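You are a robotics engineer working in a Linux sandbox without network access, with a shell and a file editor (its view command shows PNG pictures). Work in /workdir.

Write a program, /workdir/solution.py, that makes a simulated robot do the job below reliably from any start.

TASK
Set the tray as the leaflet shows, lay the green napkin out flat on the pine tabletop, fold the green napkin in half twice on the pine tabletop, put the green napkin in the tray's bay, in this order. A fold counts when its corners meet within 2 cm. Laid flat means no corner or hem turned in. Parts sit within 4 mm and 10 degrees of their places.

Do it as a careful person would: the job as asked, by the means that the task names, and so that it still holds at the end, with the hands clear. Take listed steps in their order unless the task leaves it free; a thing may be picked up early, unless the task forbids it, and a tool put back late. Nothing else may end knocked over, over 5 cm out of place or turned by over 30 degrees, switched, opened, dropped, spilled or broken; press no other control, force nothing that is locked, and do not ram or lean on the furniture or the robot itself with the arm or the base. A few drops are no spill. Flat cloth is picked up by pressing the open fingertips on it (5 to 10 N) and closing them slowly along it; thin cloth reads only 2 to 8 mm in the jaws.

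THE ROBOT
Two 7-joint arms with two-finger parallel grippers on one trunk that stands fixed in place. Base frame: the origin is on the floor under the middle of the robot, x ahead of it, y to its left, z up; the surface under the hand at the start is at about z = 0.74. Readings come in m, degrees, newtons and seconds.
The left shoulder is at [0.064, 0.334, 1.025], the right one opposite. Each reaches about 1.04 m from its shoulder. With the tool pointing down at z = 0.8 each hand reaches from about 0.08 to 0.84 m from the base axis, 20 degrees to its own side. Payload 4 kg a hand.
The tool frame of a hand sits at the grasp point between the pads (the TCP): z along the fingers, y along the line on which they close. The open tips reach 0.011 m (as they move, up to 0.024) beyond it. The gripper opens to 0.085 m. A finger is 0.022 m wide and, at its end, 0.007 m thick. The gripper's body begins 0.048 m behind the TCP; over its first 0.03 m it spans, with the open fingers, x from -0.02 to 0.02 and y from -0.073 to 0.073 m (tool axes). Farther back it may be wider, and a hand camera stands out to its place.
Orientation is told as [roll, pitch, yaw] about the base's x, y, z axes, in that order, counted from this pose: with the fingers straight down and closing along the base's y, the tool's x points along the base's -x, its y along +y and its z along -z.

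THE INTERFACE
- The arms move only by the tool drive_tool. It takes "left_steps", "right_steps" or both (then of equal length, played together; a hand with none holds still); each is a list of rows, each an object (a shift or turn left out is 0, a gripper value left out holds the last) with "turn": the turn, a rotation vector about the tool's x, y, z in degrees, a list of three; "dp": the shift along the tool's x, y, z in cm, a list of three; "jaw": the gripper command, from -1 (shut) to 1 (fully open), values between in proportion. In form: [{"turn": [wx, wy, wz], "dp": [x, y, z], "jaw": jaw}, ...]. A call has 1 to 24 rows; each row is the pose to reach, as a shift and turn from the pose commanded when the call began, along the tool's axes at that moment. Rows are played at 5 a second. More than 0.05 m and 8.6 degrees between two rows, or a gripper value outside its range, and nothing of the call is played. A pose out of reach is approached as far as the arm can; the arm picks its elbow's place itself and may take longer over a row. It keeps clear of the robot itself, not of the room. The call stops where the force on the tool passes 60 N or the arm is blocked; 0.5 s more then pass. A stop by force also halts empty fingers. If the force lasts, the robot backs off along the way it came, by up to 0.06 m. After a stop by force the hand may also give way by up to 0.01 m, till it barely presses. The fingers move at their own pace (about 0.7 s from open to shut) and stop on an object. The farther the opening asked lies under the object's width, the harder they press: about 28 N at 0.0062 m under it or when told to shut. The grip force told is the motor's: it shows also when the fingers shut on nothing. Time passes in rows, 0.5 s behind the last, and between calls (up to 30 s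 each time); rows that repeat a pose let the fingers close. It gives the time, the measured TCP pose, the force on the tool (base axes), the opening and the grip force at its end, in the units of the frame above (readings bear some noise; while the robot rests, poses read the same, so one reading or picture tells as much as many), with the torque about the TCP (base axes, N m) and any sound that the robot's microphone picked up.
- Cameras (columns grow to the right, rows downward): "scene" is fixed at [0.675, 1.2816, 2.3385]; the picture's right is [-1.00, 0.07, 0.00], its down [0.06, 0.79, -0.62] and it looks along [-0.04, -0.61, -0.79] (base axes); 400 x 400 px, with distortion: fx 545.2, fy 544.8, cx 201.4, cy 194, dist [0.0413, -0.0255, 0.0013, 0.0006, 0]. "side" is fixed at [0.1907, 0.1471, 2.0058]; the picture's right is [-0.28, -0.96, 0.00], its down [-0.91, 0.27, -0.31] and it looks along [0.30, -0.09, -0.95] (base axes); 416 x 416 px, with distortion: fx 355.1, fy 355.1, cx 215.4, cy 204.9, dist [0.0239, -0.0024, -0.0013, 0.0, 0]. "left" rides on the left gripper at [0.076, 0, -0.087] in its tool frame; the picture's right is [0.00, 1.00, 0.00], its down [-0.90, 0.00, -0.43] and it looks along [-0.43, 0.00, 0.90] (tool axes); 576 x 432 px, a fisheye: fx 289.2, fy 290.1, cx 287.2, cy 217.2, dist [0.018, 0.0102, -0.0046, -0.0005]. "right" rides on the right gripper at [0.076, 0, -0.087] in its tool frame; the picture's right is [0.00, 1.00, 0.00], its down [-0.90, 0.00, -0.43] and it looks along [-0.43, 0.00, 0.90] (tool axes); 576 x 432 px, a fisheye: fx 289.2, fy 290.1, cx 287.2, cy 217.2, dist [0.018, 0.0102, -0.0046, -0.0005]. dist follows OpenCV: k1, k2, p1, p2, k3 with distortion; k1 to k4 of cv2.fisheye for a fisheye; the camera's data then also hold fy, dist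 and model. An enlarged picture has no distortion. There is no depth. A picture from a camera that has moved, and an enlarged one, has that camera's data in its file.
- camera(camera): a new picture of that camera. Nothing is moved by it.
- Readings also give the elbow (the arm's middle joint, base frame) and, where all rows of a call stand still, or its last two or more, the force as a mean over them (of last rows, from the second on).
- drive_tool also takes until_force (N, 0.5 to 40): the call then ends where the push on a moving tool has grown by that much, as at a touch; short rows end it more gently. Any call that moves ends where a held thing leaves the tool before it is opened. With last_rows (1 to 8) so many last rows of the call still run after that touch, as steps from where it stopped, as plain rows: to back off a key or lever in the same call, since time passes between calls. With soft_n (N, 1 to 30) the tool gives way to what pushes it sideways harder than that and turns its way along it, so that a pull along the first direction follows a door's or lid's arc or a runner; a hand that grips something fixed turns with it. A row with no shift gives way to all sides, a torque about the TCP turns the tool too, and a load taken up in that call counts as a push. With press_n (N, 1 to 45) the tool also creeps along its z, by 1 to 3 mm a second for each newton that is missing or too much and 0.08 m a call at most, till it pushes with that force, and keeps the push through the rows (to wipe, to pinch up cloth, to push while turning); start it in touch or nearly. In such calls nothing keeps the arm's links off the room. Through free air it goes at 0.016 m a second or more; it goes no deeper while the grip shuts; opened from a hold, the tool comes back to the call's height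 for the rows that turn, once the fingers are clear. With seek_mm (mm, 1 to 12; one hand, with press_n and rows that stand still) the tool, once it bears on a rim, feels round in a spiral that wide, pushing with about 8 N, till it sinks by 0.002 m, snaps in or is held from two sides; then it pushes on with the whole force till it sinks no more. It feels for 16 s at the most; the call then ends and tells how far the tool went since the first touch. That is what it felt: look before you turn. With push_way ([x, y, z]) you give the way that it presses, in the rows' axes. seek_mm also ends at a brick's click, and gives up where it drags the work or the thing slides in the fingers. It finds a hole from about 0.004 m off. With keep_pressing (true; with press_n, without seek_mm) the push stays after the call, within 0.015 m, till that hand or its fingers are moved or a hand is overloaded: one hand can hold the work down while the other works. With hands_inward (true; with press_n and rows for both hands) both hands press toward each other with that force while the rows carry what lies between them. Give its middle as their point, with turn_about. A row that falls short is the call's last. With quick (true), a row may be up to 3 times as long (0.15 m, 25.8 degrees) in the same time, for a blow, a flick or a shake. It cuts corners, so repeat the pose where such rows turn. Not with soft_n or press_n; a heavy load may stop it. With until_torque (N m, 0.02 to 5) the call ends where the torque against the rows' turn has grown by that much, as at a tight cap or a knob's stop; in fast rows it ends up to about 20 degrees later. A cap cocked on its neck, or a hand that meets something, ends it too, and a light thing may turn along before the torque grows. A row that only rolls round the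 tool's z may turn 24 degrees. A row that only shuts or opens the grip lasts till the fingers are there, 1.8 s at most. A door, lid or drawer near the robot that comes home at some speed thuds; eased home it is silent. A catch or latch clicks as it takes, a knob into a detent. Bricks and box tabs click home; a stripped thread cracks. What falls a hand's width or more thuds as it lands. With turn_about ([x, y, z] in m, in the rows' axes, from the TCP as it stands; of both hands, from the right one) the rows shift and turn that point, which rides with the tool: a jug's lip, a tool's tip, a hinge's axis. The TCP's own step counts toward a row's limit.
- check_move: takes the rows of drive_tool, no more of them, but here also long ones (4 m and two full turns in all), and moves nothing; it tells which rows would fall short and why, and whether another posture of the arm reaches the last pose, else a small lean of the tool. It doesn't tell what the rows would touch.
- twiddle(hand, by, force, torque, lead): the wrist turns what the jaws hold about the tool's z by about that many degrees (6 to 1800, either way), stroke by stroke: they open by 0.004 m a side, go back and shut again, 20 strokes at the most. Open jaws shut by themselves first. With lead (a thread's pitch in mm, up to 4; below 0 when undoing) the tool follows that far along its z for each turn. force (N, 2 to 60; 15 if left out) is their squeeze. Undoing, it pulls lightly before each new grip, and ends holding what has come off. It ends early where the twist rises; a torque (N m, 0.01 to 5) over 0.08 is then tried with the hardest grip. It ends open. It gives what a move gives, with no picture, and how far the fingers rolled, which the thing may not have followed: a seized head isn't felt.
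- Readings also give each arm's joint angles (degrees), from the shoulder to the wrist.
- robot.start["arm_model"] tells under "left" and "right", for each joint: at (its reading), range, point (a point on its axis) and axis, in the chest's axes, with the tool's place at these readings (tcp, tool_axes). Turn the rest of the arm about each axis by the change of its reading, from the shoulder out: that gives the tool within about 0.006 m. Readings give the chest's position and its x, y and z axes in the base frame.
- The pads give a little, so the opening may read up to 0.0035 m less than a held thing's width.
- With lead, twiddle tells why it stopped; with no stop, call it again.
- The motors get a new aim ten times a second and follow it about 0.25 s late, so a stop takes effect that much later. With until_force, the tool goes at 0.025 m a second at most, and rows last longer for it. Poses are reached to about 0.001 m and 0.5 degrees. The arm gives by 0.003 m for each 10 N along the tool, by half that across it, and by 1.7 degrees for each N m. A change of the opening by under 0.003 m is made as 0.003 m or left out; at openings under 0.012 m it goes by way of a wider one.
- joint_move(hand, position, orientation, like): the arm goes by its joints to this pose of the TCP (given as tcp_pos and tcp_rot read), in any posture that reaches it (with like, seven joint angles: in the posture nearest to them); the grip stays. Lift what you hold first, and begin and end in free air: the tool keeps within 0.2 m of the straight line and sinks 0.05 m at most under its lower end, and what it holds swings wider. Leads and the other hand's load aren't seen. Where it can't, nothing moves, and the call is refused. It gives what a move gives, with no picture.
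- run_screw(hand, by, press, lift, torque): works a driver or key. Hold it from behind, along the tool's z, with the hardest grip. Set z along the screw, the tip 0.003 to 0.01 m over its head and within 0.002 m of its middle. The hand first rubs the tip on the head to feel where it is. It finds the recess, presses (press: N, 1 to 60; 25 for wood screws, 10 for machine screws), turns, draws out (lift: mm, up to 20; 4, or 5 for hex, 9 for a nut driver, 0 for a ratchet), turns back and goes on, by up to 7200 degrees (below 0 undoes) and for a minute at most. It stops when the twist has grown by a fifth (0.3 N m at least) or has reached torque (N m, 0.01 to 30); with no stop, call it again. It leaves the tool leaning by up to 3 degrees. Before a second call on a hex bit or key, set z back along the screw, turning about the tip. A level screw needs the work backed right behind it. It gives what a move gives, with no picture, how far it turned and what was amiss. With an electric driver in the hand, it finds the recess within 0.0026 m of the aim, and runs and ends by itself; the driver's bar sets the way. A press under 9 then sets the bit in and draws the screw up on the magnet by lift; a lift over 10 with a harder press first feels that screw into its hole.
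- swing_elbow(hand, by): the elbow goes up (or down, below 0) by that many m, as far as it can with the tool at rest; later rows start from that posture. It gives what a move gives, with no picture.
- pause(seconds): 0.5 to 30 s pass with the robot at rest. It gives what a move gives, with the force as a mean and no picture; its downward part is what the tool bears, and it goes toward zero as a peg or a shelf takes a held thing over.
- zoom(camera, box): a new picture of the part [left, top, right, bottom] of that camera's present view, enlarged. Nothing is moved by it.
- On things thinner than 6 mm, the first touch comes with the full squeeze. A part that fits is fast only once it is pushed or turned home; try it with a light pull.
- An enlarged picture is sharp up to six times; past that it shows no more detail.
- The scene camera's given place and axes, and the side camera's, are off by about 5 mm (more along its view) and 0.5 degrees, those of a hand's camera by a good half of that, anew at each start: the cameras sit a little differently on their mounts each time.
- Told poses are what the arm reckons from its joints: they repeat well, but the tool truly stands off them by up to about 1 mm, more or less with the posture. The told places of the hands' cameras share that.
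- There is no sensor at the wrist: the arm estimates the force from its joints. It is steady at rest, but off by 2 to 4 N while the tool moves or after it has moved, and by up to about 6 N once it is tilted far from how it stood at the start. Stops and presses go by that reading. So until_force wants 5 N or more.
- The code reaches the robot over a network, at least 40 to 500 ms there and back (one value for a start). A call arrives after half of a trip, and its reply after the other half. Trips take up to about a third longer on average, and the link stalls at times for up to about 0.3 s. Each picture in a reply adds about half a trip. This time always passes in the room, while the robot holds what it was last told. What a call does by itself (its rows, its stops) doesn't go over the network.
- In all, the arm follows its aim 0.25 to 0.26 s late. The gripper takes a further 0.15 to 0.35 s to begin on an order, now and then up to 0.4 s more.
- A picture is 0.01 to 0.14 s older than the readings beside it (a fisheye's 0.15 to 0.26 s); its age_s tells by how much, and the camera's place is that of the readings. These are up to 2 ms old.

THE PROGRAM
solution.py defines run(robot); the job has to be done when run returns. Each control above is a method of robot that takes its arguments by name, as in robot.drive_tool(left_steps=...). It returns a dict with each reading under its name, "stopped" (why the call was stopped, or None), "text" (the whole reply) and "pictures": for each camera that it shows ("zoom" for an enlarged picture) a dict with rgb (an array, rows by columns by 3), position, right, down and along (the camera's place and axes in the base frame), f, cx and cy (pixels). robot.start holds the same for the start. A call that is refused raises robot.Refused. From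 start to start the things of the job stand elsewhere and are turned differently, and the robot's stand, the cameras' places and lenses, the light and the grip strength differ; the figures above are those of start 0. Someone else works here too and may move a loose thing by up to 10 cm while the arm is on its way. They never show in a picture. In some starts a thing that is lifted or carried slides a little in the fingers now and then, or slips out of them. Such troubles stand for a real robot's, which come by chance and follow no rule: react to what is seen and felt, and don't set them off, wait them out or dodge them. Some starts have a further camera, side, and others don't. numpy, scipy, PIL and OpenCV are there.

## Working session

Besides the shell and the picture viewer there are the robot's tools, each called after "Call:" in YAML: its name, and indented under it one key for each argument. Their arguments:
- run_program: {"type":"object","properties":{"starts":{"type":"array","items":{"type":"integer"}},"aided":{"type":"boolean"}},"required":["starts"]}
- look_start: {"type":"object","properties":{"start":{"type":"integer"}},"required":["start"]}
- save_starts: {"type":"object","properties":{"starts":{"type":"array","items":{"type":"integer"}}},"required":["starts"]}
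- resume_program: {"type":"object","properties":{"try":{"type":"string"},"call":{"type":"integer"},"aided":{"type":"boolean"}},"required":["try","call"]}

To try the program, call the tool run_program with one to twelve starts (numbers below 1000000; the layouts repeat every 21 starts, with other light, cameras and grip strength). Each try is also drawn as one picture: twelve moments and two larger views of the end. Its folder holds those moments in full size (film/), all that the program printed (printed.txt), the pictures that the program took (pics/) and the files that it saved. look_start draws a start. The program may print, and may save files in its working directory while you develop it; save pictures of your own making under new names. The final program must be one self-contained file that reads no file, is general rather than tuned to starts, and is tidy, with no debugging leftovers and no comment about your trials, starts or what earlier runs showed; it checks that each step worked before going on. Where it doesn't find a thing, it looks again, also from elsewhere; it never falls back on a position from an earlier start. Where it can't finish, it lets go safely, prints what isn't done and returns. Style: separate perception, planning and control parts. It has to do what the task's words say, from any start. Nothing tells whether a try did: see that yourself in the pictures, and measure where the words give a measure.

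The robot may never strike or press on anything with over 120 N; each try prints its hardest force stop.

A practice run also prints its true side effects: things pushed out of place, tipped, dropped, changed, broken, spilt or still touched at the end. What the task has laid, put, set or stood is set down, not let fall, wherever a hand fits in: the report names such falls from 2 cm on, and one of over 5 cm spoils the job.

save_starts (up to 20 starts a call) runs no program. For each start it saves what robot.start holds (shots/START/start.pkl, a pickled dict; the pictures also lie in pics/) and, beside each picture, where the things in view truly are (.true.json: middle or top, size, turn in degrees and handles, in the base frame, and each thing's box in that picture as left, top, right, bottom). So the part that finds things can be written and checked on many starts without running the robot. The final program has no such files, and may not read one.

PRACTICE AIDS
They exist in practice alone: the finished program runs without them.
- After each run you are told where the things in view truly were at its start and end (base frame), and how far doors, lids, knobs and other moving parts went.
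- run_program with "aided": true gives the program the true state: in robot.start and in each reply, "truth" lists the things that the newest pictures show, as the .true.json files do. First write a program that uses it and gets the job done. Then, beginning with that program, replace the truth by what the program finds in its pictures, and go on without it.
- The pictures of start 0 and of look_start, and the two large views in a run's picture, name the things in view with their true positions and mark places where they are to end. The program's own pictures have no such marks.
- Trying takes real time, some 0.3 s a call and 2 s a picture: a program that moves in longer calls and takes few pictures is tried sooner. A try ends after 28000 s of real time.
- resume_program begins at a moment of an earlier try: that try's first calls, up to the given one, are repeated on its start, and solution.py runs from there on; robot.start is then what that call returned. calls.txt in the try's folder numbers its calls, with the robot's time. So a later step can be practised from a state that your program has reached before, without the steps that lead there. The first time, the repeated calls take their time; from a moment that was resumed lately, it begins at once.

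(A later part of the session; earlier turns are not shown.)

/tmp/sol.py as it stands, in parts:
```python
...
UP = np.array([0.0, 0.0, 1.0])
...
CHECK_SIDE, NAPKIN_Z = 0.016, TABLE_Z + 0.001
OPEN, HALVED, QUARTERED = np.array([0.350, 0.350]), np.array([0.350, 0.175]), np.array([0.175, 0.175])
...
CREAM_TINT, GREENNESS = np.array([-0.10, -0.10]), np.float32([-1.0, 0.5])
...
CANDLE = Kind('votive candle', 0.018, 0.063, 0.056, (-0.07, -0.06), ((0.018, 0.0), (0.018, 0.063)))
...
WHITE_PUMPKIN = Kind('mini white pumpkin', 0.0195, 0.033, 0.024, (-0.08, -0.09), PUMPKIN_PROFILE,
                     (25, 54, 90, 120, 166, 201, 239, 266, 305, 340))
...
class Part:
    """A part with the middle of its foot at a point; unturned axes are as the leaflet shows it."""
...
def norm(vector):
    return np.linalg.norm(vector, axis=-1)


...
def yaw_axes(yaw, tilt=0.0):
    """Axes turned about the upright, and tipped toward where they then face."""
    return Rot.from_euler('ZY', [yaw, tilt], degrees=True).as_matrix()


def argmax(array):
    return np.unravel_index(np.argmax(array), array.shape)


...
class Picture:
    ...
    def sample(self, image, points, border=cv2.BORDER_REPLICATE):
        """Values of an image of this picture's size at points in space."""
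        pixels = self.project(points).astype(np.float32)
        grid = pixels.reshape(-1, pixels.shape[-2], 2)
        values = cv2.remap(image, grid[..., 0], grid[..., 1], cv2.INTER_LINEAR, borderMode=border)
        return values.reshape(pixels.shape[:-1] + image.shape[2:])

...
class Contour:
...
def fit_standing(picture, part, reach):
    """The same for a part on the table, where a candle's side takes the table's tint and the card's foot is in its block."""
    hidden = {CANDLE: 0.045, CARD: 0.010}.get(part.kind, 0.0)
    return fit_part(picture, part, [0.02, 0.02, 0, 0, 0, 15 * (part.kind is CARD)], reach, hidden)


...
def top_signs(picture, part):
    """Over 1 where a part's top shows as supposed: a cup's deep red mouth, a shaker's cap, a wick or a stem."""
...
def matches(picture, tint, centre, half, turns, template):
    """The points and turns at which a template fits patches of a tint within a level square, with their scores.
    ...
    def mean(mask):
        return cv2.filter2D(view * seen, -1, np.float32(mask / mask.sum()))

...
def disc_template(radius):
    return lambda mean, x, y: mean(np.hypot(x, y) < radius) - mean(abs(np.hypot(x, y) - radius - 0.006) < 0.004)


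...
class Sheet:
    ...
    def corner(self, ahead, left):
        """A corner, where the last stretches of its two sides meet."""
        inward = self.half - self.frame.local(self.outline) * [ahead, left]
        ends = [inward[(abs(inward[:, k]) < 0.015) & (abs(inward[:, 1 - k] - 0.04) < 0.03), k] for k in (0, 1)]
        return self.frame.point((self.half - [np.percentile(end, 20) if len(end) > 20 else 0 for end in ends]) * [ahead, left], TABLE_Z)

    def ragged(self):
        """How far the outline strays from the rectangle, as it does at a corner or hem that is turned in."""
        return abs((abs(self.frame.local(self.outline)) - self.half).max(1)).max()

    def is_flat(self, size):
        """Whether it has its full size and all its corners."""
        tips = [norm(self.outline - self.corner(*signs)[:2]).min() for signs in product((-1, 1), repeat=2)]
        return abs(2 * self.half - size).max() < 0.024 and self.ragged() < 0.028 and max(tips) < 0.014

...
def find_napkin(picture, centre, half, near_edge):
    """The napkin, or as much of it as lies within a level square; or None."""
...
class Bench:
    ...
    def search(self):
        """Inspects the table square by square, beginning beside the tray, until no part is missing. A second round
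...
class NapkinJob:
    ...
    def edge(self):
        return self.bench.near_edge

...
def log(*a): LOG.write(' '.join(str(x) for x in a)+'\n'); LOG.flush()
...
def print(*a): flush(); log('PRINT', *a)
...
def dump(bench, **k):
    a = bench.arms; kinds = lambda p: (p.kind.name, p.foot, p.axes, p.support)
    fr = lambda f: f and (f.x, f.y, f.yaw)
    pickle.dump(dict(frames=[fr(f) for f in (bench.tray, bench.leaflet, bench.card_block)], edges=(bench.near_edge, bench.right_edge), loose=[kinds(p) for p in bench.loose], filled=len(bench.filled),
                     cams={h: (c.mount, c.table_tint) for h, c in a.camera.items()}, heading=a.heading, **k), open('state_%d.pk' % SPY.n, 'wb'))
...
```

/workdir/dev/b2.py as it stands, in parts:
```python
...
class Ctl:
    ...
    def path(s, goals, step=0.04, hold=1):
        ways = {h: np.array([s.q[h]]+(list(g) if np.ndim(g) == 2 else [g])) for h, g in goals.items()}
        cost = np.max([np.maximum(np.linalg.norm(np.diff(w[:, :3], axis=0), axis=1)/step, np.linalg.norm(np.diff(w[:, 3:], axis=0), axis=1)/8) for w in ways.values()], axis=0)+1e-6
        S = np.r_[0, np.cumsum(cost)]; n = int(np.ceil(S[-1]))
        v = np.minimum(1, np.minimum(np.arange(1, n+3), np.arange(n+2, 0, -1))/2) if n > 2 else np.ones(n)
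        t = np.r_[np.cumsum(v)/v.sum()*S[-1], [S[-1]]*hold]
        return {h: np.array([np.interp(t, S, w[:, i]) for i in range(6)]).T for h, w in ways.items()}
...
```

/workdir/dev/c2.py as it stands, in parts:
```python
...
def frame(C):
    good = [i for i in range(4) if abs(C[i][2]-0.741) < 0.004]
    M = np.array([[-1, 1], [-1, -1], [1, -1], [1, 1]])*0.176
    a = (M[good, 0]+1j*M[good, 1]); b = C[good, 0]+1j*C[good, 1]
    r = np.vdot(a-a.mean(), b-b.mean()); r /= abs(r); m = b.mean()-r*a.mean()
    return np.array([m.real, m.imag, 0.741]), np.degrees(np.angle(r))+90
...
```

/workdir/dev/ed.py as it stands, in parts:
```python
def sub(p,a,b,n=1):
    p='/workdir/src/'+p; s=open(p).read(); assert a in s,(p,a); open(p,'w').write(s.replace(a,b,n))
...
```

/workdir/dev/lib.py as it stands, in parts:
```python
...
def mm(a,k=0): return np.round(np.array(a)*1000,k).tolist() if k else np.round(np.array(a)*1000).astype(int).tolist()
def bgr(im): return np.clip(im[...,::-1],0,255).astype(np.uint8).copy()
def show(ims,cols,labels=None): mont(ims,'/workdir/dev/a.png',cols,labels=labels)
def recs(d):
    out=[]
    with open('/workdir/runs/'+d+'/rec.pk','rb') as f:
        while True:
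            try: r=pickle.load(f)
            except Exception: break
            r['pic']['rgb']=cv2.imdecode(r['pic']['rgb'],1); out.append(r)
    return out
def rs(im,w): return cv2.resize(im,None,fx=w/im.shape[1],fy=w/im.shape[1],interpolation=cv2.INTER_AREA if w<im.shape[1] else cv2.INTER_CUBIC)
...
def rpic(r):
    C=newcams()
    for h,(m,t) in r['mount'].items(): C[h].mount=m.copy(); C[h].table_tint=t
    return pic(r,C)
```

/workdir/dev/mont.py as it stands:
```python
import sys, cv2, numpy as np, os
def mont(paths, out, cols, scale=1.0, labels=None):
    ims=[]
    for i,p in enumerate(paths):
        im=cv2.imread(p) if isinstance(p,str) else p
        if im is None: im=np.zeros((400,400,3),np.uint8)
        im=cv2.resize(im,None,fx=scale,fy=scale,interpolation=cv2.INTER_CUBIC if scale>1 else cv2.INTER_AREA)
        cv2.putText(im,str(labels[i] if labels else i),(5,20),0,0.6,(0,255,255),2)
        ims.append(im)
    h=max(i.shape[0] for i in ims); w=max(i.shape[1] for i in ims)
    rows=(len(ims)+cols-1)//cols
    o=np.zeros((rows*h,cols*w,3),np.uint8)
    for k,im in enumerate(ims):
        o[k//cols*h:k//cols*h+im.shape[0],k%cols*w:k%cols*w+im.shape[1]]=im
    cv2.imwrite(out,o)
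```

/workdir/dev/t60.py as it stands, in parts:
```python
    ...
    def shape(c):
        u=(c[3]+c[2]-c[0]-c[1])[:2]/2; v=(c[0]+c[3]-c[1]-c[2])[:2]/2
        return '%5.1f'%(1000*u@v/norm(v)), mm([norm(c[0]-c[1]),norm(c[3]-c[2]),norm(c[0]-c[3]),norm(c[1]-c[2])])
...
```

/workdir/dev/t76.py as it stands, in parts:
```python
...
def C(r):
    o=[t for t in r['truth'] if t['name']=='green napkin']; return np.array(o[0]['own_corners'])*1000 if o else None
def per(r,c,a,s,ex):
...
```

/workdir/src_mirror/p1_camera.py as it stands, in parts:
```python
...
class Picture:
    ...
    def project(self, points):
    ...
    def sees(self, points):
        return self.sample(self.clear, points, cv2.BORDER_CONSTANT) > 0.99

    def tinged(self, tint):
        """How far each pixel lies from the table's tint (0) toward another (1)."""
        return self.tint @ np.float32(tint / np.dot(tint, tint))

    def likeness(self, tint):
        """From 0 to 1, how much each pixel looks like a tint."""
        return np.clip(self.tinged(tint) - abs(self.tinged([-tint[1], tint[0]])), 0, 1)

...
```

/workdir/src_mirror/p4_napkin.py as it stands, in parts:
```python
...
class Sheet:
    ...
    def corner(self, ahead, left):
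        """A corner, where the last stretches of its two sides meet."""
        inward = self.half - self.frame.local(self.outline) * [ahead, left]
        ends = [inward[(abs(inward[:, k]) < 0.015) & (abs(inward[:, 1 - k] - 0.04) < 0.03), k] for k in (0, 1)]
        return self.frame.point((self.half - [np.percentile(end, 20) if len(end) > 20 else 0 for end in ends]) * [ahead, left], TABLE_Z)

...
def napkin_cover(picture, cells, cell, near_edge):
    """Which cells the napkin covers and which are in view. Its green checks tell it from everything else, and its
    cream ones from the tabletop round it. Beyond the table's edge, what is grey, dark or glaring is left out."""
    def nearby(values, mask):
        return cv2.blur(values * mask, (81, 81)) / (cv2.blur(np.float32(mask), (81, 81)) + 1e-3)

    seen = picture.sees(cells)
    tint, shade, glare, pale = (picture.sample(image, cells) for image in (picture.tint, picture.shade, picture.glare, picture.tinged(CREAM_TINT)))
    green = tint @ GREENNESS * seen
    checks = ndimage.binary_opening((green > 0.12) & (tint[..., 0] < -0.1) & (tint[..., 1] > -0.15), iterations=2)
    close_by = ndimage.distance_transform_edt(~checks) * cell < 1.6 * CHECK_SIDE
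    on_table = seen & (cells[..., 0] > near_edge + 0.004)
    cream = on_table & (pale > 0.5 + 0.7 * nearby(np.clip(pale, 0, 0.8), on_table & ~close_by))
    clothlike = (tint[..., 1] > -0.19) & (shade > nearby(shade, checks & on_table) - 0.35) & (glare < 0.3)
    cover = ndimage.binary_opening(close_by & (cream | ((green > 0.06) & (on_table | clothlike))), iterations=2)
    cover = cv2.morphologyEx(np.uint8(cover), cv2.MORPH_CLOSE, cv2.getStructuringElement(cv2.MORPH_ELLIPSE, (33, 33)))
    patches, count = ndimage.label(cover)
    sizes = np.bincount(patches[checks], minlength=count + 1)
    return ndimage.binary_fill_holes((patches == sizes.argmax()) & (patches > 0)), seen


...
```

View /workdir/dev/a.png

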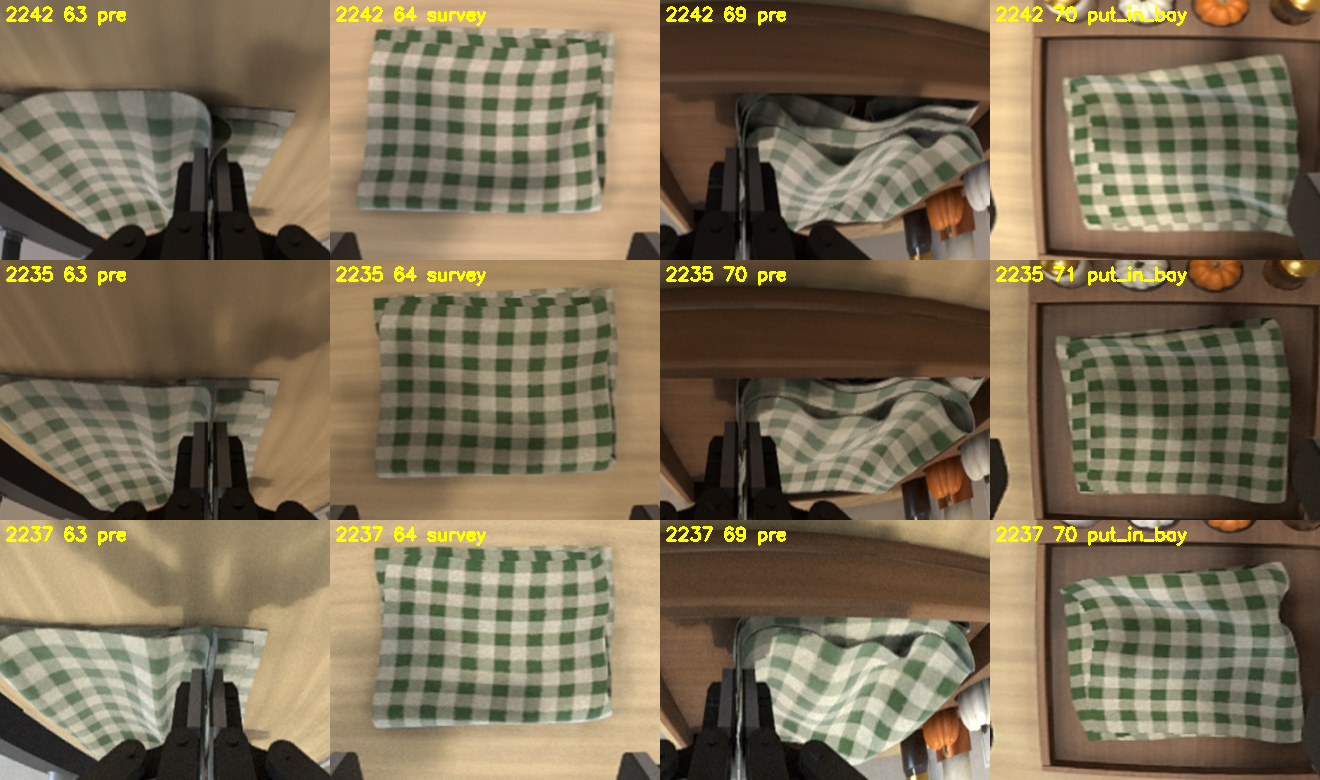

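```bash
cd /workdir/dev; cat > t80.py <<'E'
import glob,re,sys,numpy as np
rows=[]
for g in sys.argv[1:]:
  for d in sorted(glob.glob('/workdir/runs/'+g+'_*')):
    try: t=open(d+'/log.txt').read()
    except: continue
    m2=re.search(r'ERR2 (\d+) (\[\[.*?\]\])',t); m3=re.search(r'END (\d+) (\[\[.*?\]\])',t)
    if not m3: continue
    A=np.array(eval(m2[2]))[:,:2]; B=np.array(eval(m3[2]))[:,:2]; A=(A-A[2])@np.array([[0,1],[-1,0]]); B=B-B[2]
    h=re.findall(r'hem (\[.*?\])',t); c=re.findall(r'cnr (-\d+)',t)
    rows.append((eval(h[-1])[::-1],d[-13:].replace('_start',' '),h[-2],c[-2:],m2[1],m3[1],(B-A)[[1,0,3]].tolist()))
for r in sorted(rows): print(str(r).replace(' ','').replace("'",''))
E
python t80.py 043 044 047 048 049
```

```text
([1.5,2.5],0492242,[1.9,1.9],[-22,-11],14,28,[[9,8],[10,2],[6,-13]])
([1.6,2.4],0432117,[1.9,1.9],[-17,-13],17,17,[[5,2],[7,2],[6,-2]])
([1.9,2.3],0432110,[1.9,1.9],[-16,-13],20,20,[[5,3],[5,2],[1,1]])
([1.9,2.3],0482213,[1.9,1.9],[-15,-11],18,16,[[1,0],[7,0],[4,-1]])
([1.9,2.4],0472170,[1.9,1.9],[-17,-6],22,24,[[5,0],[4,5],[2,-1]])
([1.9,2.4],0492233,[1.9,1.9],[-20,-12],13,14,[[4,5],[6,2],[6,-1]])
([1.9,2.4],0492245,[1.9,1.9],[-20,-15],12,14,[[4,4],[7,3],[2,-1]])
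([1.9,2.5],0472175,[1.9,1.9],[-18,-16],16,21,[[4,1],[6,-1],[6,-4]])
([1.9,2.7],0472155,[1.9,1.9],[-19,-18],14,16,[[3,3],[5,2],[2,-1]])
([1.9,2.8],0482208,[1.9,1.9],[-17,-13],15,13,[[4,2],[8,2],[2,-1]])
([1.9,2.8],0482223,[1.9,1.9],[-22,-18],13,13,[[2,1],[3,1],[-1,-2]])
([1.9,2.9],0432120,[2.4,1.9],[-17,-13],10,10,[[5,4],[10,2],[7,2]])
([1.9,2.9],0482205,[1.9,1.9],[-17,-13],17,14,[[4,4],[11,3],[5,0]])
([1.9,2.9],0482206,[1.9,1.9],[-16,-15],17,14,[[2,0],[5,0],[-1,-2]])
([1.9,2.9],0482209,[1.9,1.9],[-14,-16],17,15,[[1,1],[1,-1],[-3,2]])
([1.9,4.3],0442139,[2.9,1.9],[-15,-7],16,15,[[1,4],[2,-2],[-2,-3]])
([1.9,4.3],0442140,[4.1,1.9],[-19,-15],14,12,[[4,2],[6,1],[1,1]])
([1.9,5.6],0442138,[4.5,1.9],[-16,-4],15,16,[[0,4],[1,3],[-1,2]])
([2.0,2.7],0442136,[2.0,2.0],[-17,-14],12,16,[[6,3],[9,-1],[4,-1]])
([2.0,2.7],0492231,[2.0,2.0],[-14,-14],50,55,[[3,2],[-2,1],[-5,-12]])
([2.0,2.8],0432128,[2.0,2.0],[-20,-2],18,19,[[11,6],[14,4],[13,-1]])
([2.0,2.8],0442129,[2.0,2.0],[-18,-16],23,22,[[1,6],[5,2],[-4,0]])
([2.0,2.8],0482212,[2.0,2.0],[-17,-15],15,12,[[-1,2],[6,0],[-4,-1]])
([2.0,2.8],0482220,[2.0,2.0],[-15,-13],17,14,[[0,0],[1,1],[-3,-1]])
([2.0,2.8],0492239,[2.0,2.0],[-21,-11],11,14,[[4,3],[7,6],[3,-1]])
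([2.0,2.8],0492246,[2.0,2.0],[-18,-11],17,13,[[3,4],[3,3],[-4,0]])
([2.0,2.9],0472157,[2.0,2.0],[-16,-17],15,15,[[3,4],[5,0],[4,-2]])
([2.0,2.9],0482221,[2.0,2.0],[-16,-12],20,17,[[1,1],[-4,0],[-4,-1]])
([2.0,2.9],0492237,[2.0,2.0],[-15,-13],16,16,[[3,3],[1,-1],[0,0]])
([2.0,3.2],0472191,[2.0,2.0],[-20,-10],11,10,[[1,2],[5,2],[1,2]])
([2.0,4.3],0432111,[3.5,2.0],[-23,-15],17,20,[[5,5],[9,4],[9,2]])
([2.1,2.7],0492243,[2.1,2.1],[-19,-16],14,12,[[2,2],[2,1],[-1,1]])
([2.1,2.8],0472160,[2.1,2.1],[-18,-18],13,14,[[1,1],[6,0],[-1,-3]])
([2.1,3.2],0492235,[2.1,2.1],[-17,-17],13,11,[[0,2],[8,2],[-1,-1]])
([2.1,4.8],0432116,[3.6,2.1],[-18,-15],16,14,[[4,3],[5,2],[3,1]])
([2.1,4.8],0442131,[2.1,2.1],[-13,-14],10,12,[[2,5],[2,3],[-4,-3]])
([2.1,4.8],0442134,[2.7,2.1],[-19,-8],11,13,[[-1,1],[5,0],[1,-3]])
([2.1,5.1],0432114,[4.4,2.1],[-19,-14],13,13,[[2,2],[6,0],[5,-1]])
([2.2,2.9],0472158,[2.2,2.2],[-17,-13],13,21,[[6,5],[7,8],[0,-4]])
([2.3,2.3],0472164,[2.0,2.0],[-21,-14],18,21,[[0,-2],[4,0],[0,-4]])
([2.3,2.3],0482217,[2.0,2.0],[-14,-14],22,23,[[3,-3],[4,-1],[2,-4]])
([2.3,2.3],0482219,[2.1,2.1],[-17,-2],16,15,[[6,2],[10,1],[5,-1]])
([2.3,2.7],0472156,[1.9,1.9],[-17,-19],13,16,[[1,2],[7,2],[3,-2]])
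([2.3,3.1],0492232,[2.0,2.0],[-16,-19],9,14,[[7,3],[8,-1],[5,-3]])
([2.4,2.4],0472163,[1.9,1.9],[-16,-14],13,16,[[3,4],[7,3],[2,-3]])
([2.4,2.4],0472165,[2.0,2.0],[-21,-15],23,22,[[2,1],[5,2],[-6,-4]])
([2.4,3.1],0432118,[1.9,1.9],[-15,-20],13,13,[[-2,0],[2,-2],[-1,-4]])
([2.4,5.3],0432115,[3.6,1.9],[-19,-18],14,13,[[3,1],[10,0],[5,-4]])
([2.4,5.6],0432119,[2.8,2.0],[-22,-19],11,12,[[7,5],[7,0],[1,-2]])
([2.4,6.5],0442133,[3.2,2.4],[-16,-21],19,16,[[5,4],[7,0],[3,-1]])
([2.5,2.9],0442137,[2.2,2.2],[-17,-16],15,14,[[-1,4],[2,0],[-3,-4]])
([2.5,6.1],0442135,[2.9,2.1],[-16,-17],17,13,[[4,6],[2,0],[-3,0]])
([2.7,3.7],0442132,[2.0,2.0],[-17,-2],15,14,[[5,0],[8,0],[5,-2]])
([2.8,4.9],0432104,[2.8,2.1],[-20,-19],16,15,[[0,1],[1,-1],[1,-1]])
([2.9,2.4],0482215,[2.0,2.0],[-16,-14],13,16,[[2,-2],[5,1],[4,-4]])
([3.1,3.1],0472171,[2.1,2.1],[-16,-22],15,14,[[-4,-2],[0,-2],[0,-3]])
```

```bash
cd /workdir/dev; python - <<'E'
from lib import *
ims=[];lab=[]
R=recs('049_start2245'); ks=[k for k,r in enumerate(R) if r['tag'] in('hem','near')]; print(ks)
for k in (ks[1],ks[3],ks[5],ks[7]):
    p=rpic(R[k]); C=np.array([t for t in R[k]['truth'] if t['name']=='green napkin'][0]['own_corners'])
    c=C[1] if R[k]['tag']=='hem' else C[2]
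    sh=find_napkin(p,np.r_[c[:2],NAPKIN_Z],.09,.319)
    im=bgr(R[k]['pic']['rgb']).copy()
    if sh:
        print(k,sh.frame.yaw,(sh.corner(-1 if R[k]['tag']=='hem' else 1,-1)-c).round(3),C.round(3).tolist())
        for u in p.project(np.c_[sh.outline,np.full(len(sh.outline),NAPKIN_Z)]): im[int(np.clip(u[1],0,im.shape[0]-1)),int(np.clip(u[0],0,im.shape[1]-1))]=(0,0,255)
    ims.append(rs(im,330)); lab.append('%d'%k)
R=recs('049_start2228'); p=rpic(R[21])
for im in (p.likeness(CANDLE.tint),np.clip(p.tinged(CANDLE.tint),0,1.3)/1.3): ims.append(rs(cv2.cvtColor(np.uint8(np.clip(im,0,1)*255),cv2.COLOR_GRAY2BGR),330)); lab.append('like')
print(matches(p,CANDLE.tint,np.array([.53,-.3,.74+max(CANDLE.profile)[1]]),.15,[0],disc_template(max(CANDLE.profile)[0])))
q=fit_standing(p,Part(CANDLE,np.array([.491,-.39,.74]),yaw_axes(0)),.008); print(q.foot,q.support,top_signs(p, replace(q, kind=WHITE_PUMPKIN, foot=q.foot + 0.03 * UP)))
show(ims,3,lab)
E
grep -n "def tinged" -B22 -A22 ../src/p1_camera.py
```

```text
[62, 63, 69, 70, 79, 80, 81, 82, 83, 88, 89, 95]
63 -2.25 [-0.002 -0.057  0.   ] [[0.307, 0.527, 0.74], [0.312, 0.175, 0.74], [0.661, 0.172, 0.741], [0.656, 0.525, 0.741]]
70 8.5 [ 0.008 -0.047  0.001] [[0.309, 0.531, 0.741], [0.308, 0.177, 0.739], [0.658, 0.171, 0.741], [0.657, 0.523, 0.741]]
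80 -8.75 [-0.008  0.002  0.   ] [[0.305, 0.53, 0.738], [0.312, 0.177, 0.74], [0.657, 0.174, 0.741], [0.655, 0.527, 0.741]]
82 24.25 [ 0.048 -0.039 -0.001] [[0.499, 0.529, 0.799], [0.498, 0.179, 0.793], [0.565, 0.174, 0.741], [0.562, 0.527, 0.741]]
[(array([ 0.38 , -0.356,  0.803]), 0, 0.3568646), (array([ 0.38 , -0.252,  0.803]), 0, 0.43634826), (array([ 0.38 , -0.212,  0.803]), 0, 0.29802245), (array([ 0.388, -0.172,  0.803]), 0, 0.27976322), (array([ 0.398, -0.246,  0.803]), 0, 0.3982072), (array([ 0.408, -0.152,  0.803]), 0, 0.34918612), (array([ 0.42 , -0.354,  0.803]), 0, 0.27535772), (array([ 0.422, -0.17 ,  0.803]), 0, 0.31712967), (array([ 0.424, -0.22 ,  0.803]), 0, 0.34576762), (array([ 0.5  , -0.304,  0.803]), 0, 0.7400875), (array([ 0.524, -0.45 ,  0.803]), 0, 0.37645745)]
[ 0.4906 -0.3889  0.74  ] 1.0 0.1859792
42-    def axes(self):
43-        return (self.told_axes * Rot.from_rotvec(self.camera.mount[3:])).as_matrix()
44-
45-    def project(self, points):
46-        local = (np.asarray(points, float) - self.position) @ self.axes
47-        flat, depth = local[..., :2], local[..., 2:]
48-        if self.lens is None:
49-            return np.clip(flat / np.maximum(depth, 1e-4), -9, 9) * self.focal + self.centre
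50-        radius = norm(flat)[..., None] + 1e-12
51-        angle = np.minimum(np.arctan2(radius, depth), 1.5)
52-        return flat / radius * angle * np.polyval(np.r_[self.lens[3::-1], 1], angle ** 2) * self.focal + self.centre
53-
54-    def sample(self, image, points, border=cv2.BORDER_REPLICATE):
55-        """Values of an image of this picture's size at points in space."""
56-        pixels = self.project(points).astype(np.float32)
57-        grid = pixels.reshape(-1, pixels.shape[-2], 2)
58-        values = cv2.remap(image, grid[..., 0], grid[..., 1], cv2.INTER_LINEAR, borderMode=border)
59-        return values.reshape(pixels.shape[:-1] + image.shape[2:])
60-
61-    def sees(self, points):
62-        return self.sample(self.clear, points, cv2.BORDER_CONSTANT) > 0.99
63-
64:    def tinged(self, tint):
65-        """How far each pixel lies from the table's tint (0) toward another (1)."""
66-        return self.tint @ np.float32(tint / np.dot(tint, tint))
67-
68-    def likeness(self, tint):
69-        """From 0 to 1, how much each pixel looks like a tint."""
70-        return np.clip(self.tinged(tint) - abs(self.tinged([-tint[1], tint[0]])), 0, 1)
71-
72-    def _clear_of_hand(self, gap):
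73-        clear = np.ones((self.height, self.width), np.float32)
74-        if self.lens is not None:
75-            rows, columns = np.indices(clear.shape)
76-            clear[np.hypot(columns - self.centre[0], rows - self.centre[1]) > 1.07 * self.focal[0]] = 0
77-        for piece in hand_pieces(gap):
78-            pixels = self.project(self.told_position + self.told_axes.apply((piece - CAMERA_SEAT) @ CAMERA_AXES))
79-            cv2.fillConvexPoly(clear, cv2.convexHull(pixels.astype(np.int32)), 0)
80-        return clear
81-
82-    def _table_tint(self):
83-        below = Frame(*self.position[:2], 0).point(grid((-0.25, 0.25), (-0.35, 0.35), 0.004), TABLE_Z)
84-        tints, shades = (self.sample(image, below)[self.sees(below)] for image in (self.tint, self.shade))
85-        tints, tint = tints[shades > np.percentile(shades, 40)], PINE_TINT
86-        for spread in (0.14, 0.09, 0.06, 0.04, 0.03):
```

View /workdir/dev/a.png

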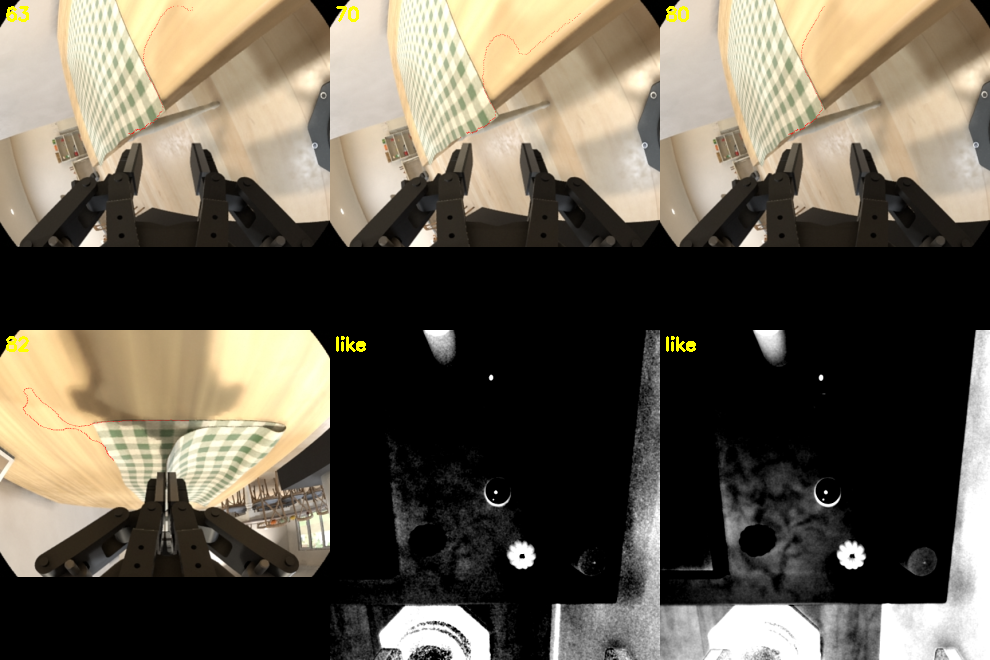

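```bash
cd /workdir; sed -n 14,40p src/p1_camera.py; sed -n 82,95p src/p1_camera.py; grep -n "GREENNESS\|CREAM_TINT\|CHECK_SIDE\|PINE_TINT\|^OPEN\|TABLE_\(HALF\|SIZE\)" src/p0_head.py; cat dev/lib.py | head -40; ls runs | cut -c1-3 | uniq -c | tail -16 | tr '\n' ' '
```

```text
class Picture:
    """One picture of a hand camera, placed by the hand's own reading."""

    def __init__(self, data, camera, tcp, gap):
        self.camera = camera
        self.height, self.width = data['rgb'].shape[:2]
        self.focal = np.array([data['f'], data.get('fy', data['f'])])
        self.centre = np.array([data['cx'], data['cy']])
        self.lens = np.array(data['dist']) if data.get('model') == 'fisheye' else None
        self.told_axes = Rot.from_matrix(np.c_[data['right'], data['down'], data['along']])
        self.told_position = tcp + self.told_axes.apply(CAMERA_SEAT @ CAMERA_AXES)
        self.clear = self._clear_of_hand(gap)
        logs = np.log(cv2.GaussianBlur(np.asarray(data['rgb'], np.float32), (0, 0), 0.8) + 6)
        red = logs[..., 0]
        self.glare = np.clip((red - max(red.max() - 0.12, np.median(red) + 0.12)) / 0.08, 0, 1)
        self.shade = logs.mean(-1)
        self.tint = logs[..., :2] - logs[..., 1:]
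        if camera.table_tint is None:
            camera.table_tint = self._table_tint()
        self.tint -= camera.table_tint

    @property
    def position(self):
        return self.told_position + self.told_axes.apply(self.camera.mount[:3])

    def _table_tint(self):
        below = Frame(*self.position[:2], 0).point(grid((-0.25, 0.25), (-0.35, 0.35), 0.004), TABLE_Z)
        tints, shades = (self.sample(image, below)[self.sees(below)] for image in (self.tint, self.shade))
        tints, tint = tints[shades > np.percentile(shades, 40)], PINE_TINT
        for spread in (0.14, 0.09, 0.06, 0.04, 0.03):
            tint = np.median(np.vstack([tints[norm(tints - tint) < spread], tint]), axis=0)
        return tint


@dataclass(frozen=True, eq=False)
class Contour:
    """Points on an edge, with the way across it in which an image falls by about 1."""
    picture: Picture
    image: np.ndarray
37:CHECK_SIDE, NAPKIN_Z = 0.016, TABLE_Z + 0.001
38:OPEN, HALVED, QUARTERED = np.array([0.350, 0.350]), np.array([0.350, 0.175]), np.array([0.175, 0.175])
39:PINE_TINT, WALNUT_TINT, PAPER_TINT = np.array([0.18, 0.31]), np.array([0.12, -0.05]), np.array([-0.12, -0.20])
40:CREAM_TINT, GREENNESS = np.array([-0.10, -0.10]), np.float32([-1.0, 0.5])
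import glob,json,pickle,sys,os
sys.path.insert(0,'/workdir/dev')
for _f in sorted(glob.glob('/workdir/src/[pq]*.py')): exec(compile(open(_f).read(),_f,'exec'))
from mont import mont
np.set_printoptions(precision=4, suppress=True, linewidth=200, legacy='1.25')
def loadpic(f):
    d=json.load(open(f[:-4]+'.json')); d['rgb']=cv2.imread(f)[:,:,::-1].copy(); return d
def mm(a,k=0): return np.round(np.array(a)*1000,k).tolist() if k else np.round(np.array(a)*1000).astype(int).tolist()
def bgr(im): return np.clip(im[...,::-1],0,255).astype(np.uint8).copy()
def show(ims,cols,labels=None): mont(ims,'/workdir/dev/a.png',cols,labels=labels)
def recs(d):
    out=[]
    with open('/workdir/runs/'+d+'/rec.pk','rb') as f:
        while True:
            try: r=pickle.load(f)
            except Exception: break
            r['pic']['rgb']=cv2.imdecode(r['pic']['rgb'],1); out.append(r)
    return out
def rs(im,w): return cv2.resize(im,None,fx=w/im.shape[1],fy=w/im.shape[1],interpolation=cv2.INTER_AREA if w<im.shape[1] else cv2.INTER_CUBIC)
def pic(r,cams):
    p=Picture(r['pic'],cams[r['cam']],np.array(r['st'][r['cam']+'_tcp_pos']),r['st'][r['cam']+'_finger_gap']); p.rgb=r['pic']['rgb']; return p
def newcams(): return {h:Camera(np.zeros(6)) for h in HANDS}
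def draw(p,contours=(),reach=0.002,k=1,mask=True):
    im=bgr(p.rgb)
    if mask: im[p.clear==0]=im[p.clear==0]*[1,1,0.6]+[40,0,0]
    im=cv2.resize(im,None,fx=k,fy=k,interpolation=cv2.INTER_CUBIC)
    for c in contours:
        o,f,s=c.trace(reach)
        for u,oo,ff,ss in zip(p.project(c.points),o,f,s):
            if ss: cv2.circle(im,tuple(np.round(((u+.5)*k-.5)*8).astype(int).tolist()),8,(0,255,0) if ff>.25 and abs(oo)<.0008 else (0,0,255),-1,cv2.LINE_AA,3)
    return im
def ttray(r):
    for o in r['truth']:
        if o['name']=="tray's bay": return Frame(o['top'][0]+.061,o['top'][1],0)
KINDS={k.name:k for k in (CUP,CANDLE,CARD,WHITE_PUMPKIN,ORANGE_PUMPKIN,SALT,PEPPER)}
ABB={k.name.split()[-2][:4]+k.name.split()[-1][:3]:k for k in KINDS.values()}
def calib(R):
    C=newcams(); ps=[pic(r,C) for r in R[:6]]; g,sup=fit_tray(ps,ttray(R[0]),0.008,C['right']); ps=[pic(r,C) for r in R[:6]+[r for r in R if r['tag'].startswith('aim')][:1]]; g,sup=fit_tray(ps,g,0.003,C['right']); return C,g
def truth_part(r,kind,near=None):
    os_=[o for o in r['truth'] if o['name']==kind.name]
     12 034      12 035       6 036       6 037       1 038       1 039       8 040       6 041      10 042      12 043      12 044       1 045      12 046      12 047      12 048      12 049 
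```

```bash
cd /workdir/dev; tail -12 lib.py; cat > t81.py <<'E'
# napkin perception regression: t81.py out.pk runs...
from lib import *
import re, multiprocessing as mp
cv2.setNumThreads(1)
def one(d):
    try: R=recs(d); t=open('/workdir/runs/'+d+'/log.txt').read()
    except Exception: return []
    m=re.search(r'tray \[(\d+),.*edges \[(-\d+)',t)
    if not m: return []
    ex=(int(m[1])+int(m[2]))/1000; out=[]
    for k,r in enumerate(R):
        if r['tag'] not in('survey','hem','near') or not r.get('truth'): continue
        o=[x for x in r['truth'] if x['name']=='green napkin']
        if not o: continue
        C=np.array(o[0]['own_corners']); p=rpic(r); size=np.ptp(C[:,:2],axis=0); sp=max(norm(a-b) for a in C for b in C)
        state=0 if sp>.45 else 1 if sp>.2 else 2
        if r['tag']=='survey':
            mid=np.array(o[0]['middle']); sh=find_napkin(p,np.r_[mid[:2],NAPKIN_Z],(.175 if state<2 else .088)+.18,ex)
            if sh is None: out.append((d,k,'S',state,None)); continue
            err=np.nan
            if state==0 and abs(C[:,2]-.741).max()<.006: err=max(min(norm((sh.corner(a,s)-c)[:2]) for c in C) for a in(-1,1) for s in(-1,1))
            out.append((d,k,'S',state,dict(rag=sh.ragged(),size=np.sort(2*sh.half),flat=sh.is_flat(OPEN),err=err)))
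        else:
            s=1 if r['cam']=='left' else -1; a=-1 if r['tag']=='hem' else 1
            L=C[C[:,2]<.75]; L=L[abs(L[:,0]-(L[:,0].min() if a<0 else L[:,0].max()))<.03]; L=L[abs(L[:,1]-(L[:,1]*s).max()*s)<.03]
            c=np.array([(L[:,0]*a).max()*a,(L[:,1]*s).max()*s,NAPKIN_Z]); sh=find_napkin(p,c+[.004,.003,0],.09,ex)
            out.append((d,k,r['tag']+r['cam'][0],len(L),sh and dict(yaw=sh.frame.yaw,e=(sh.corner(a,s)-c)[:2])))
    return out
if __name__=='__main__':
    ds=[os.path.basename(d) for g in sys.argv[2:] for d in sorted(glob.glob('/workdir/runs/'+g+'_*'))]
    with mp.Pool(2) as P: A=sum(P.map(one,ds,1),[])
    pickle.dump(A,open(sys.argv[1],'wb'))
    for st in (0,1,2):
        S=[a for a in A if a[2]=='S' and a[3]==st]; G=[a[4] for a in S if a[4]]
        print('S',st,len(S),'rag',mm(np.percentile([g['rag'] for g in G],[50,90,99])),'size',mm(np.mean([g['size'] for g in G],0),1),mm(np.std([g['size'] for g in G],0),1),'err',mm(np.nanpercentile([g['err'] for g in G],[50,90,99]),1) if st==0 else '')
        print('   bad',[(a[0][:3]+a[0][9:],a[1],a[4] and (mm(a[4]['rag']),mm(np.nan_to_num(a[4]['err'])))) for a in S if not a[4] or (st==0 and a[4]['err']==a[4]['err'] and (not a[4]['flat'] or a[4]['err']>.011)) or (st and a[4]['rag']>.021)][:24])
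    for key in sorted({a[2:4] for a in A if a[2]!='S'}):
        S=[a for a in A if a[2:4]==key]; E=np.array([a[4]['e'] if a[4] else [.1,.1] for a in S]); med=np.median(E,0); ok=norm(E-med)<.008
        print(key,len(S),mm(med,1),mm(E[ok].std(0),1),[(a[0][:3]+a[0][9:],a[1],mm(e)) for a,e,o in zip(S,E,ok) if not o])
E
time python t81.py /tmp/n0.pk 035 040 043 044 047 048 049
```

```text
STARTS=(0,2,5,8,11,12,13,16)
def pic2(r):
    m,t=r['mount'][r['cam']]; return pic(r,{r['cam']:Camera(m,t)})
def oldrecs(d):
    R=pickle.load(open(f'/workdir/runs/{d}/rec.pkl','rb')); C=newcams(); out=[]
    for tag,cam,pc,cor,st in sorted(R,key=lambda r:r[0][:4] not in ('flat','bay')):
        p=pic(dict(pic=pc,cam=cam,st=st),C); p.tag=tag; p.cam=cam; p.truth=cor; p.st=st; out.append(p)
    return out
def rpic(r):
    C=newcams()
    for h,(m,t) in r['mount'].items(): C[h].mount=m.copy(); C[h].table_tint=t
    return pic(r,C)multiprocessing.pool.RemoteTraceback: 
"""
Traceback (most recent call last):
  File "/workdir/dev/t81.py", line 18, in one
    mid=np.array(o[0]['middle']); sh=find_napkin(p,np.r_[mid[:2],NAPKIN_Z],(.175 if state<2 else .088)+.18,ex)
                 ~~~~^^^^^^^^^^
KeyError: 'middle'
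"""

The above exception was the direct cause of the following exception:

Traceback (most recent call last):
  File "/workdir/dev/t81.py", line 31, in <module>
    with mp.Pool(2) as P: A=sum(P.map(one,ds,1),[])
                                ~~~~~^^^^^^^^^^
KeyError: 'middle'

real	0m18.460s
user	0m31.887s
sys	0m3.530s
```

```bash
cd /workdir/dev; python - <<'E'
from lib import *
R=recs('049_start2235'); print([x for x in R[60]['truth'] if x['name']=='green napkin'][0].keys())
E
sed -i "s/mid=np.array(o\[0\]\['middle'\])/mid=np.array(o[0].get('middle',o[0].get('center',o[0].get('centre',o[0].get('top')))))/" t81.py; time python t81.py /tmp/n0.pk 035 040 043 044 047 048 049 2>&1 | tail -20
```

```text
dict_keys(['name', 'centre', 'corners', 'top_z', 'own_corners', 'lies_open'])
S 0 343 rag [14, 21, 38] size [345.8, 350.1] [10.2, 11.1] err [5.3, 9.5, 26.8]
   bad [('035238', 55, (21, 12)), ('035241', 55, (19, 22)), ('035245', 48, (13, 11)), ('0432114', 53, (14, 12)), ('0432128', 58, (20, 29)), ('0432128', 59, (20, 14)), ('0432128', 64, (22, 13)), ('0432128', 65, (21, 15)), ('0432128', 66, (18, 14)), ('0442135', 7, (14, 8)), ('0472155', 8, (20, 26)), ('0472156', 7, (15, 12)), ('0472160', 8, (21, 23)), ('0472164', 9, (14, 13)), ('0472170', 8, (25, 13)), ('0472191', 8, (22, 12)), ('0472191', 10, (24, 12)), ('0472191', 11, (20, 13)), ('0482212', 8, (27, 16)), ('0482212', 9, (24, 14)), ('0482212', 11, (22, 12)), ('0482212', 12, (24, 12)), ('0482219', 7, (14, 13)), ('0492232', 49, (18, 22))]
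S 1 196 rag [8, 10, 20] size [176.7, 350.8] [13.2, 9.3] err 
   bad [('0432117', 60, (178, 0))]
S 2 227 rag [14, 18, 23] size [176.2, 179.5] [2.6, 2.3] err 
   bad [('0442138', 23, (25, 0)), ('0472156', 30, (23, 0)), ('0472156', 31, (22, 0)), ('0472160', 30, (21, 0)), ('0472170', 29, (25, 0)), ('0472171', 27, (21, 0)), ('0472171', 28, (22, 0))]
('heml', 1) 70 [0.5, 2.7] [1.3, 1.6] []
('heml', 2) 66 [-3.7, -1.0] [2.2, 2.9] [('0472170', 30, [4, 5])]
('heml', 4) 62 [-0.8, 0.6] [2.4, 2.4] [('0432128', 81, [10, 5]), ('0442134', 25, [8, -2]), ('0442138', 25, [18, -3])]
('hemr', 1) 70 [-1.9, 0.9] [1.5, 1.5] [('0442129', 11, [-6, -52]), ('0492245', 63, [-3, -56]), ('0492245', 70, [8, -47])]
('nearl', 1) 89 [0.6, -1.0] [1.3, 1.6] []
('nearl', 2) 88 [0.8, -1.0] [1.6, 1.5] []
('nearr', 1) 90 [3.7, -0.4] [1.1, 1.7] [('0442135', 17, [3, -11]), ('0472157', 17, [1, -13]), ('0472163', 17, [3, -9]), ('0492245', 82, [46, -39])]
real	3m22.978s
user	5m52.880s
sys	0m37.009s
```

```bash
cd /workdir/dev; cat > t82.py <<'E'
from lib import *
import re
ims=[];lab=[]
for a in sys.argv[1:]:
    d,k=a.split(':'); d=d[:3]+'_start'+d[3:]; r=recs(d)[int(k)]; t=open('/workdir/runs/'+d+'/log.txt').read()
    m=re.search(r'tray \[(\d+),.*edges \[(-\d+)',t); ex=(int(m[1])+int(m[2]))/1000
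    o=[x for x in r['truth'] if x['name']=='green napkin'][0]; C=np.array(o['own_corners']); p=rpic(r)
    if r['tag']=='survey': c=np.r_[o['centre'][:2],NAPKIN_Z]; half=.355; v=.25
    else:
        s=1 if r['cam']=='left' else -1; q=-1 if r['tag']=='hem' else 1; L=C[C[:,2]<.75]; c=np.r_[L[np.argmax(L[:,0]*q+L[:,1]*s)][:2],NAPKIN_Z]; half=v=.09
    sh=find_napkin(p,c,half,ex); n=300
    g=np.stack(np.meshgrid(np.linspace(v,-v,n),np.linspace(v,-v,n),indexing='ij'),-1); P=np.dstack([g+c[:2],np.full((n,n),NAPKIN_Z)])
    im=bgr(p.sample(np.float32(r['pic']['rgb']),P)); px=lambda u:tuple(np.round((v-(u[:2]-c[:2]))[::-1]/(2*v)*(n-1)).astype(int).tolist())
    if sh:
        for u in sh.outline: cv2.circle(im,px(u),0,(0,0,255))
        for q in product((-1,1),repeat=2): cv2.circle(im,px(sh.corner(*q)),3,(255,0,0))
    ims.append(im); lab.append(a)
show(ims,4,lab)
E
python t82.py 035241:55 0432128:58 0472155:8 0472160:8 0492232:49 0442129:11 0472157:17 0442138:25 0492245:63 0492245:82 0492238:50 0482212:8
```

```text
(no output)
```

View /workdir/dev/a.png

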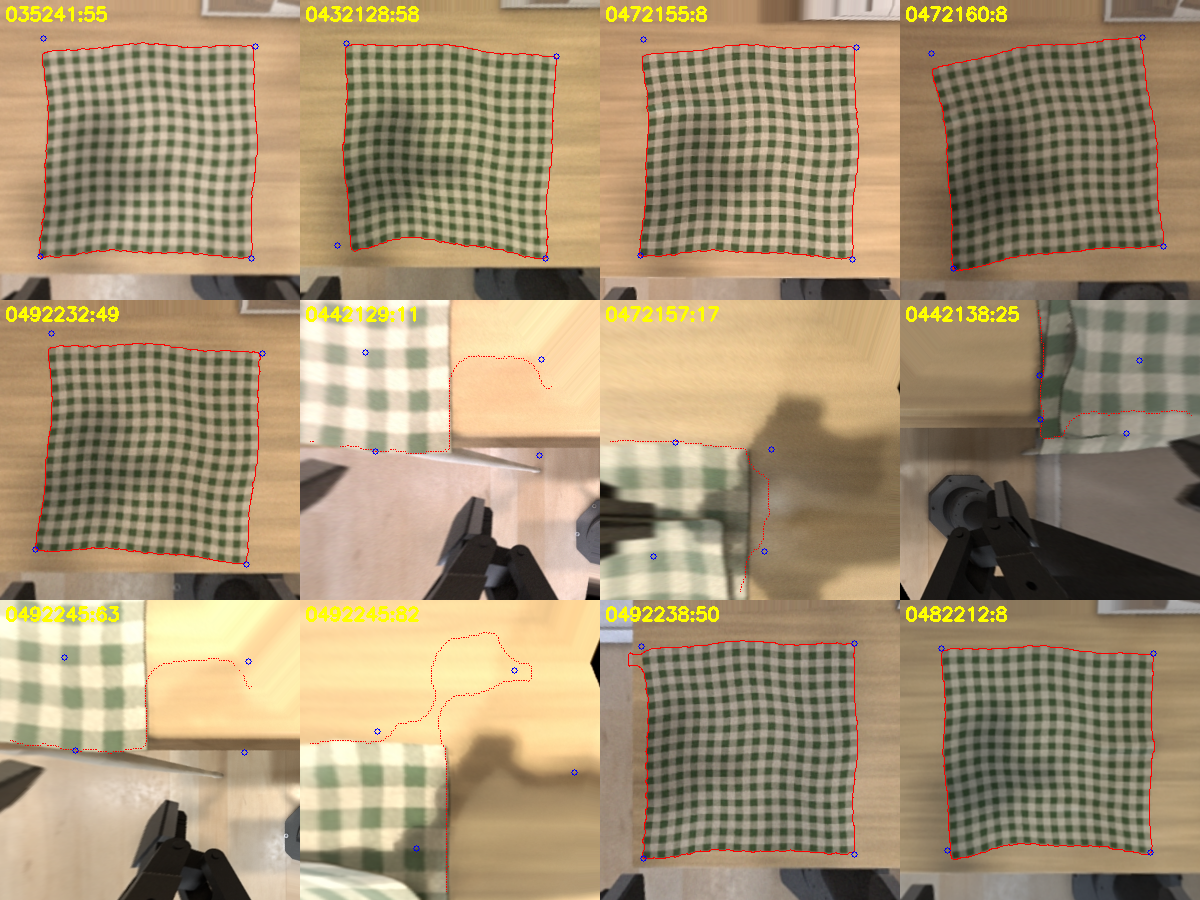

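```bash
cd /workdir/dev; python - <<'E'
from ed import *
sub('p1_camera.py','''        self.shade = logs.mean(-1)
''','''        self.headroom = red.max() - red
        self.shade = logs.mean(-1)
''')
sub('p4_napkin.py','''    green = tint @ GREENNESS * seen
''','''    green = tint @ GREENNESS * seen * (picture.sample(picture.headroom, cells) > 0.1)
''')
sub('p4_napkin.py','''    cover = cv2.morphologyEx(np.uint8(cover), cv2.MORPH_CLOSE, cv2.getStructuringElement(cv2.MORPH_ELLIPSE, (33, 33)))
    patches, count = ndimage.label(cover)
''','''    cover = ndimage.binary_propagation(checks & cover, mask=closed(cover, 7))
    patches, count = ndimage.label(closed(cover, 33))
''')
sub('p4_napkin.py','''    seen = picture.sees(cells)
    tint, shade''','''    def closed(mask, width):
        return cv2.morphologyEx(np.uint8(mask), cv2.MORPH_CLOSE, cv2.getStructuringElement(cv2.MORPH_ELLIPSE, (width, width)))

    seen = picture.sees(cells)
    tint, shade''')
sub('p4_napkin.py','''    cream ones from the tabletop round it. Beyond the table's edge, what is grey, dark or glaring is left out."""''','''    cream ones from the tabletop round it. Overexposed pine looks green and is left out; so is what is grey, dark or
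    glaring beyond the table's edge."""''')
sub('p4_napkin.py','(abs(inward[:, k]) < 0.015)','(abs(inward[:, k] - 0.006) < 0.021)')
E
python t82.py 035241:55 0432128:58 0472155:8 0472160:8 0492232:49 0442129:11 0472157:17 0442138:25 0492245:63 0492245:82 0492238:50 0492245:70;  python t81.py /tmp/n1.pk 035 040 043 044 047 048 049 2>&1 | tail -20
```

```text
S 0 343 rag [14, 20, 36] size [345.7, 349.3] [10.1, 2.3] err [5.2, 8.6, 14.8]
   bad [('035238', 55, (21, 12)), ('035245', 48, (13, 11)), ('0432114', 53, (14, 12)), ('0432128', 58, (20, 15)), ('0432128', 59, (20, 15)), ('0432128', 64, (22, 14)), ('0432128', 65, (21, 15)), ('0432128', 66, (18, 14)), ('0442135', 7, (14, 8)), ('0472156', 7, (15, 12)), ('0472170', 8, (25, 14)), ('0472191', 8, (22, 12)), ('0472191', 9, (21, 11)), ('0472191', 10, (24, 12)), ('0472191', 11, (20, 13)), ('0482212', 8, (27, 18)), ('0482212', 9, (24, 14)), ('0482212', 11, (22, 12)), ('0482212', 12, (24, 12)), ('0482219', 7, (14, 13))]
S 1 196 rag [8, 10, 14] size [175.8, 350.2] [2.0, 3.0] err 
   bad []
S 2 227 rag [14, 18, 23] size [176.2, 179.5] [2.6, 2.3] err 
   bad [('0442138', 23, (25, 0)), ('0472156', 30, (23, 0)), ('0472156', 31, (22, 0)), ('0472160', 30, (21, 0)), ('0472170', 29, (25, 0)), ('0472171', 27, (22, 0)), ('0472171', 28, (22, 0))]
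('heml', 1) 70 [0.5, 2.7] [1.3, 1.6] []
('heml', 2) 66 [-3.7, -1.0] [2.2, 2.9] [('0472170', 30, [10, 8])]
('heml', 4) 62 [-0.8, 0.6] [2.4, 2.4] [('0432128', 81, [10, 5]), ('0442134', 25, [8, -2]), ('0442138', 25, [18, -3]), ('0472191', 30, [14, 4])]
('hemr', 1) 70 [-1.9, 0.9] [1.3, 1.5] []
('nearl', 1) 89 [0.6, -1.0] [1.3, 1.6] []
('nearl', 2) 88 [0.8, -1.0] [1.6, 1.5] []
('nearr', 1) 90 [3.7, -0.4] [1.1, 1.7] [('0442135', 17, [3, -11]), ('0472157', 17, [1, -13]), ('0472163', 17, [3, -9])]
```

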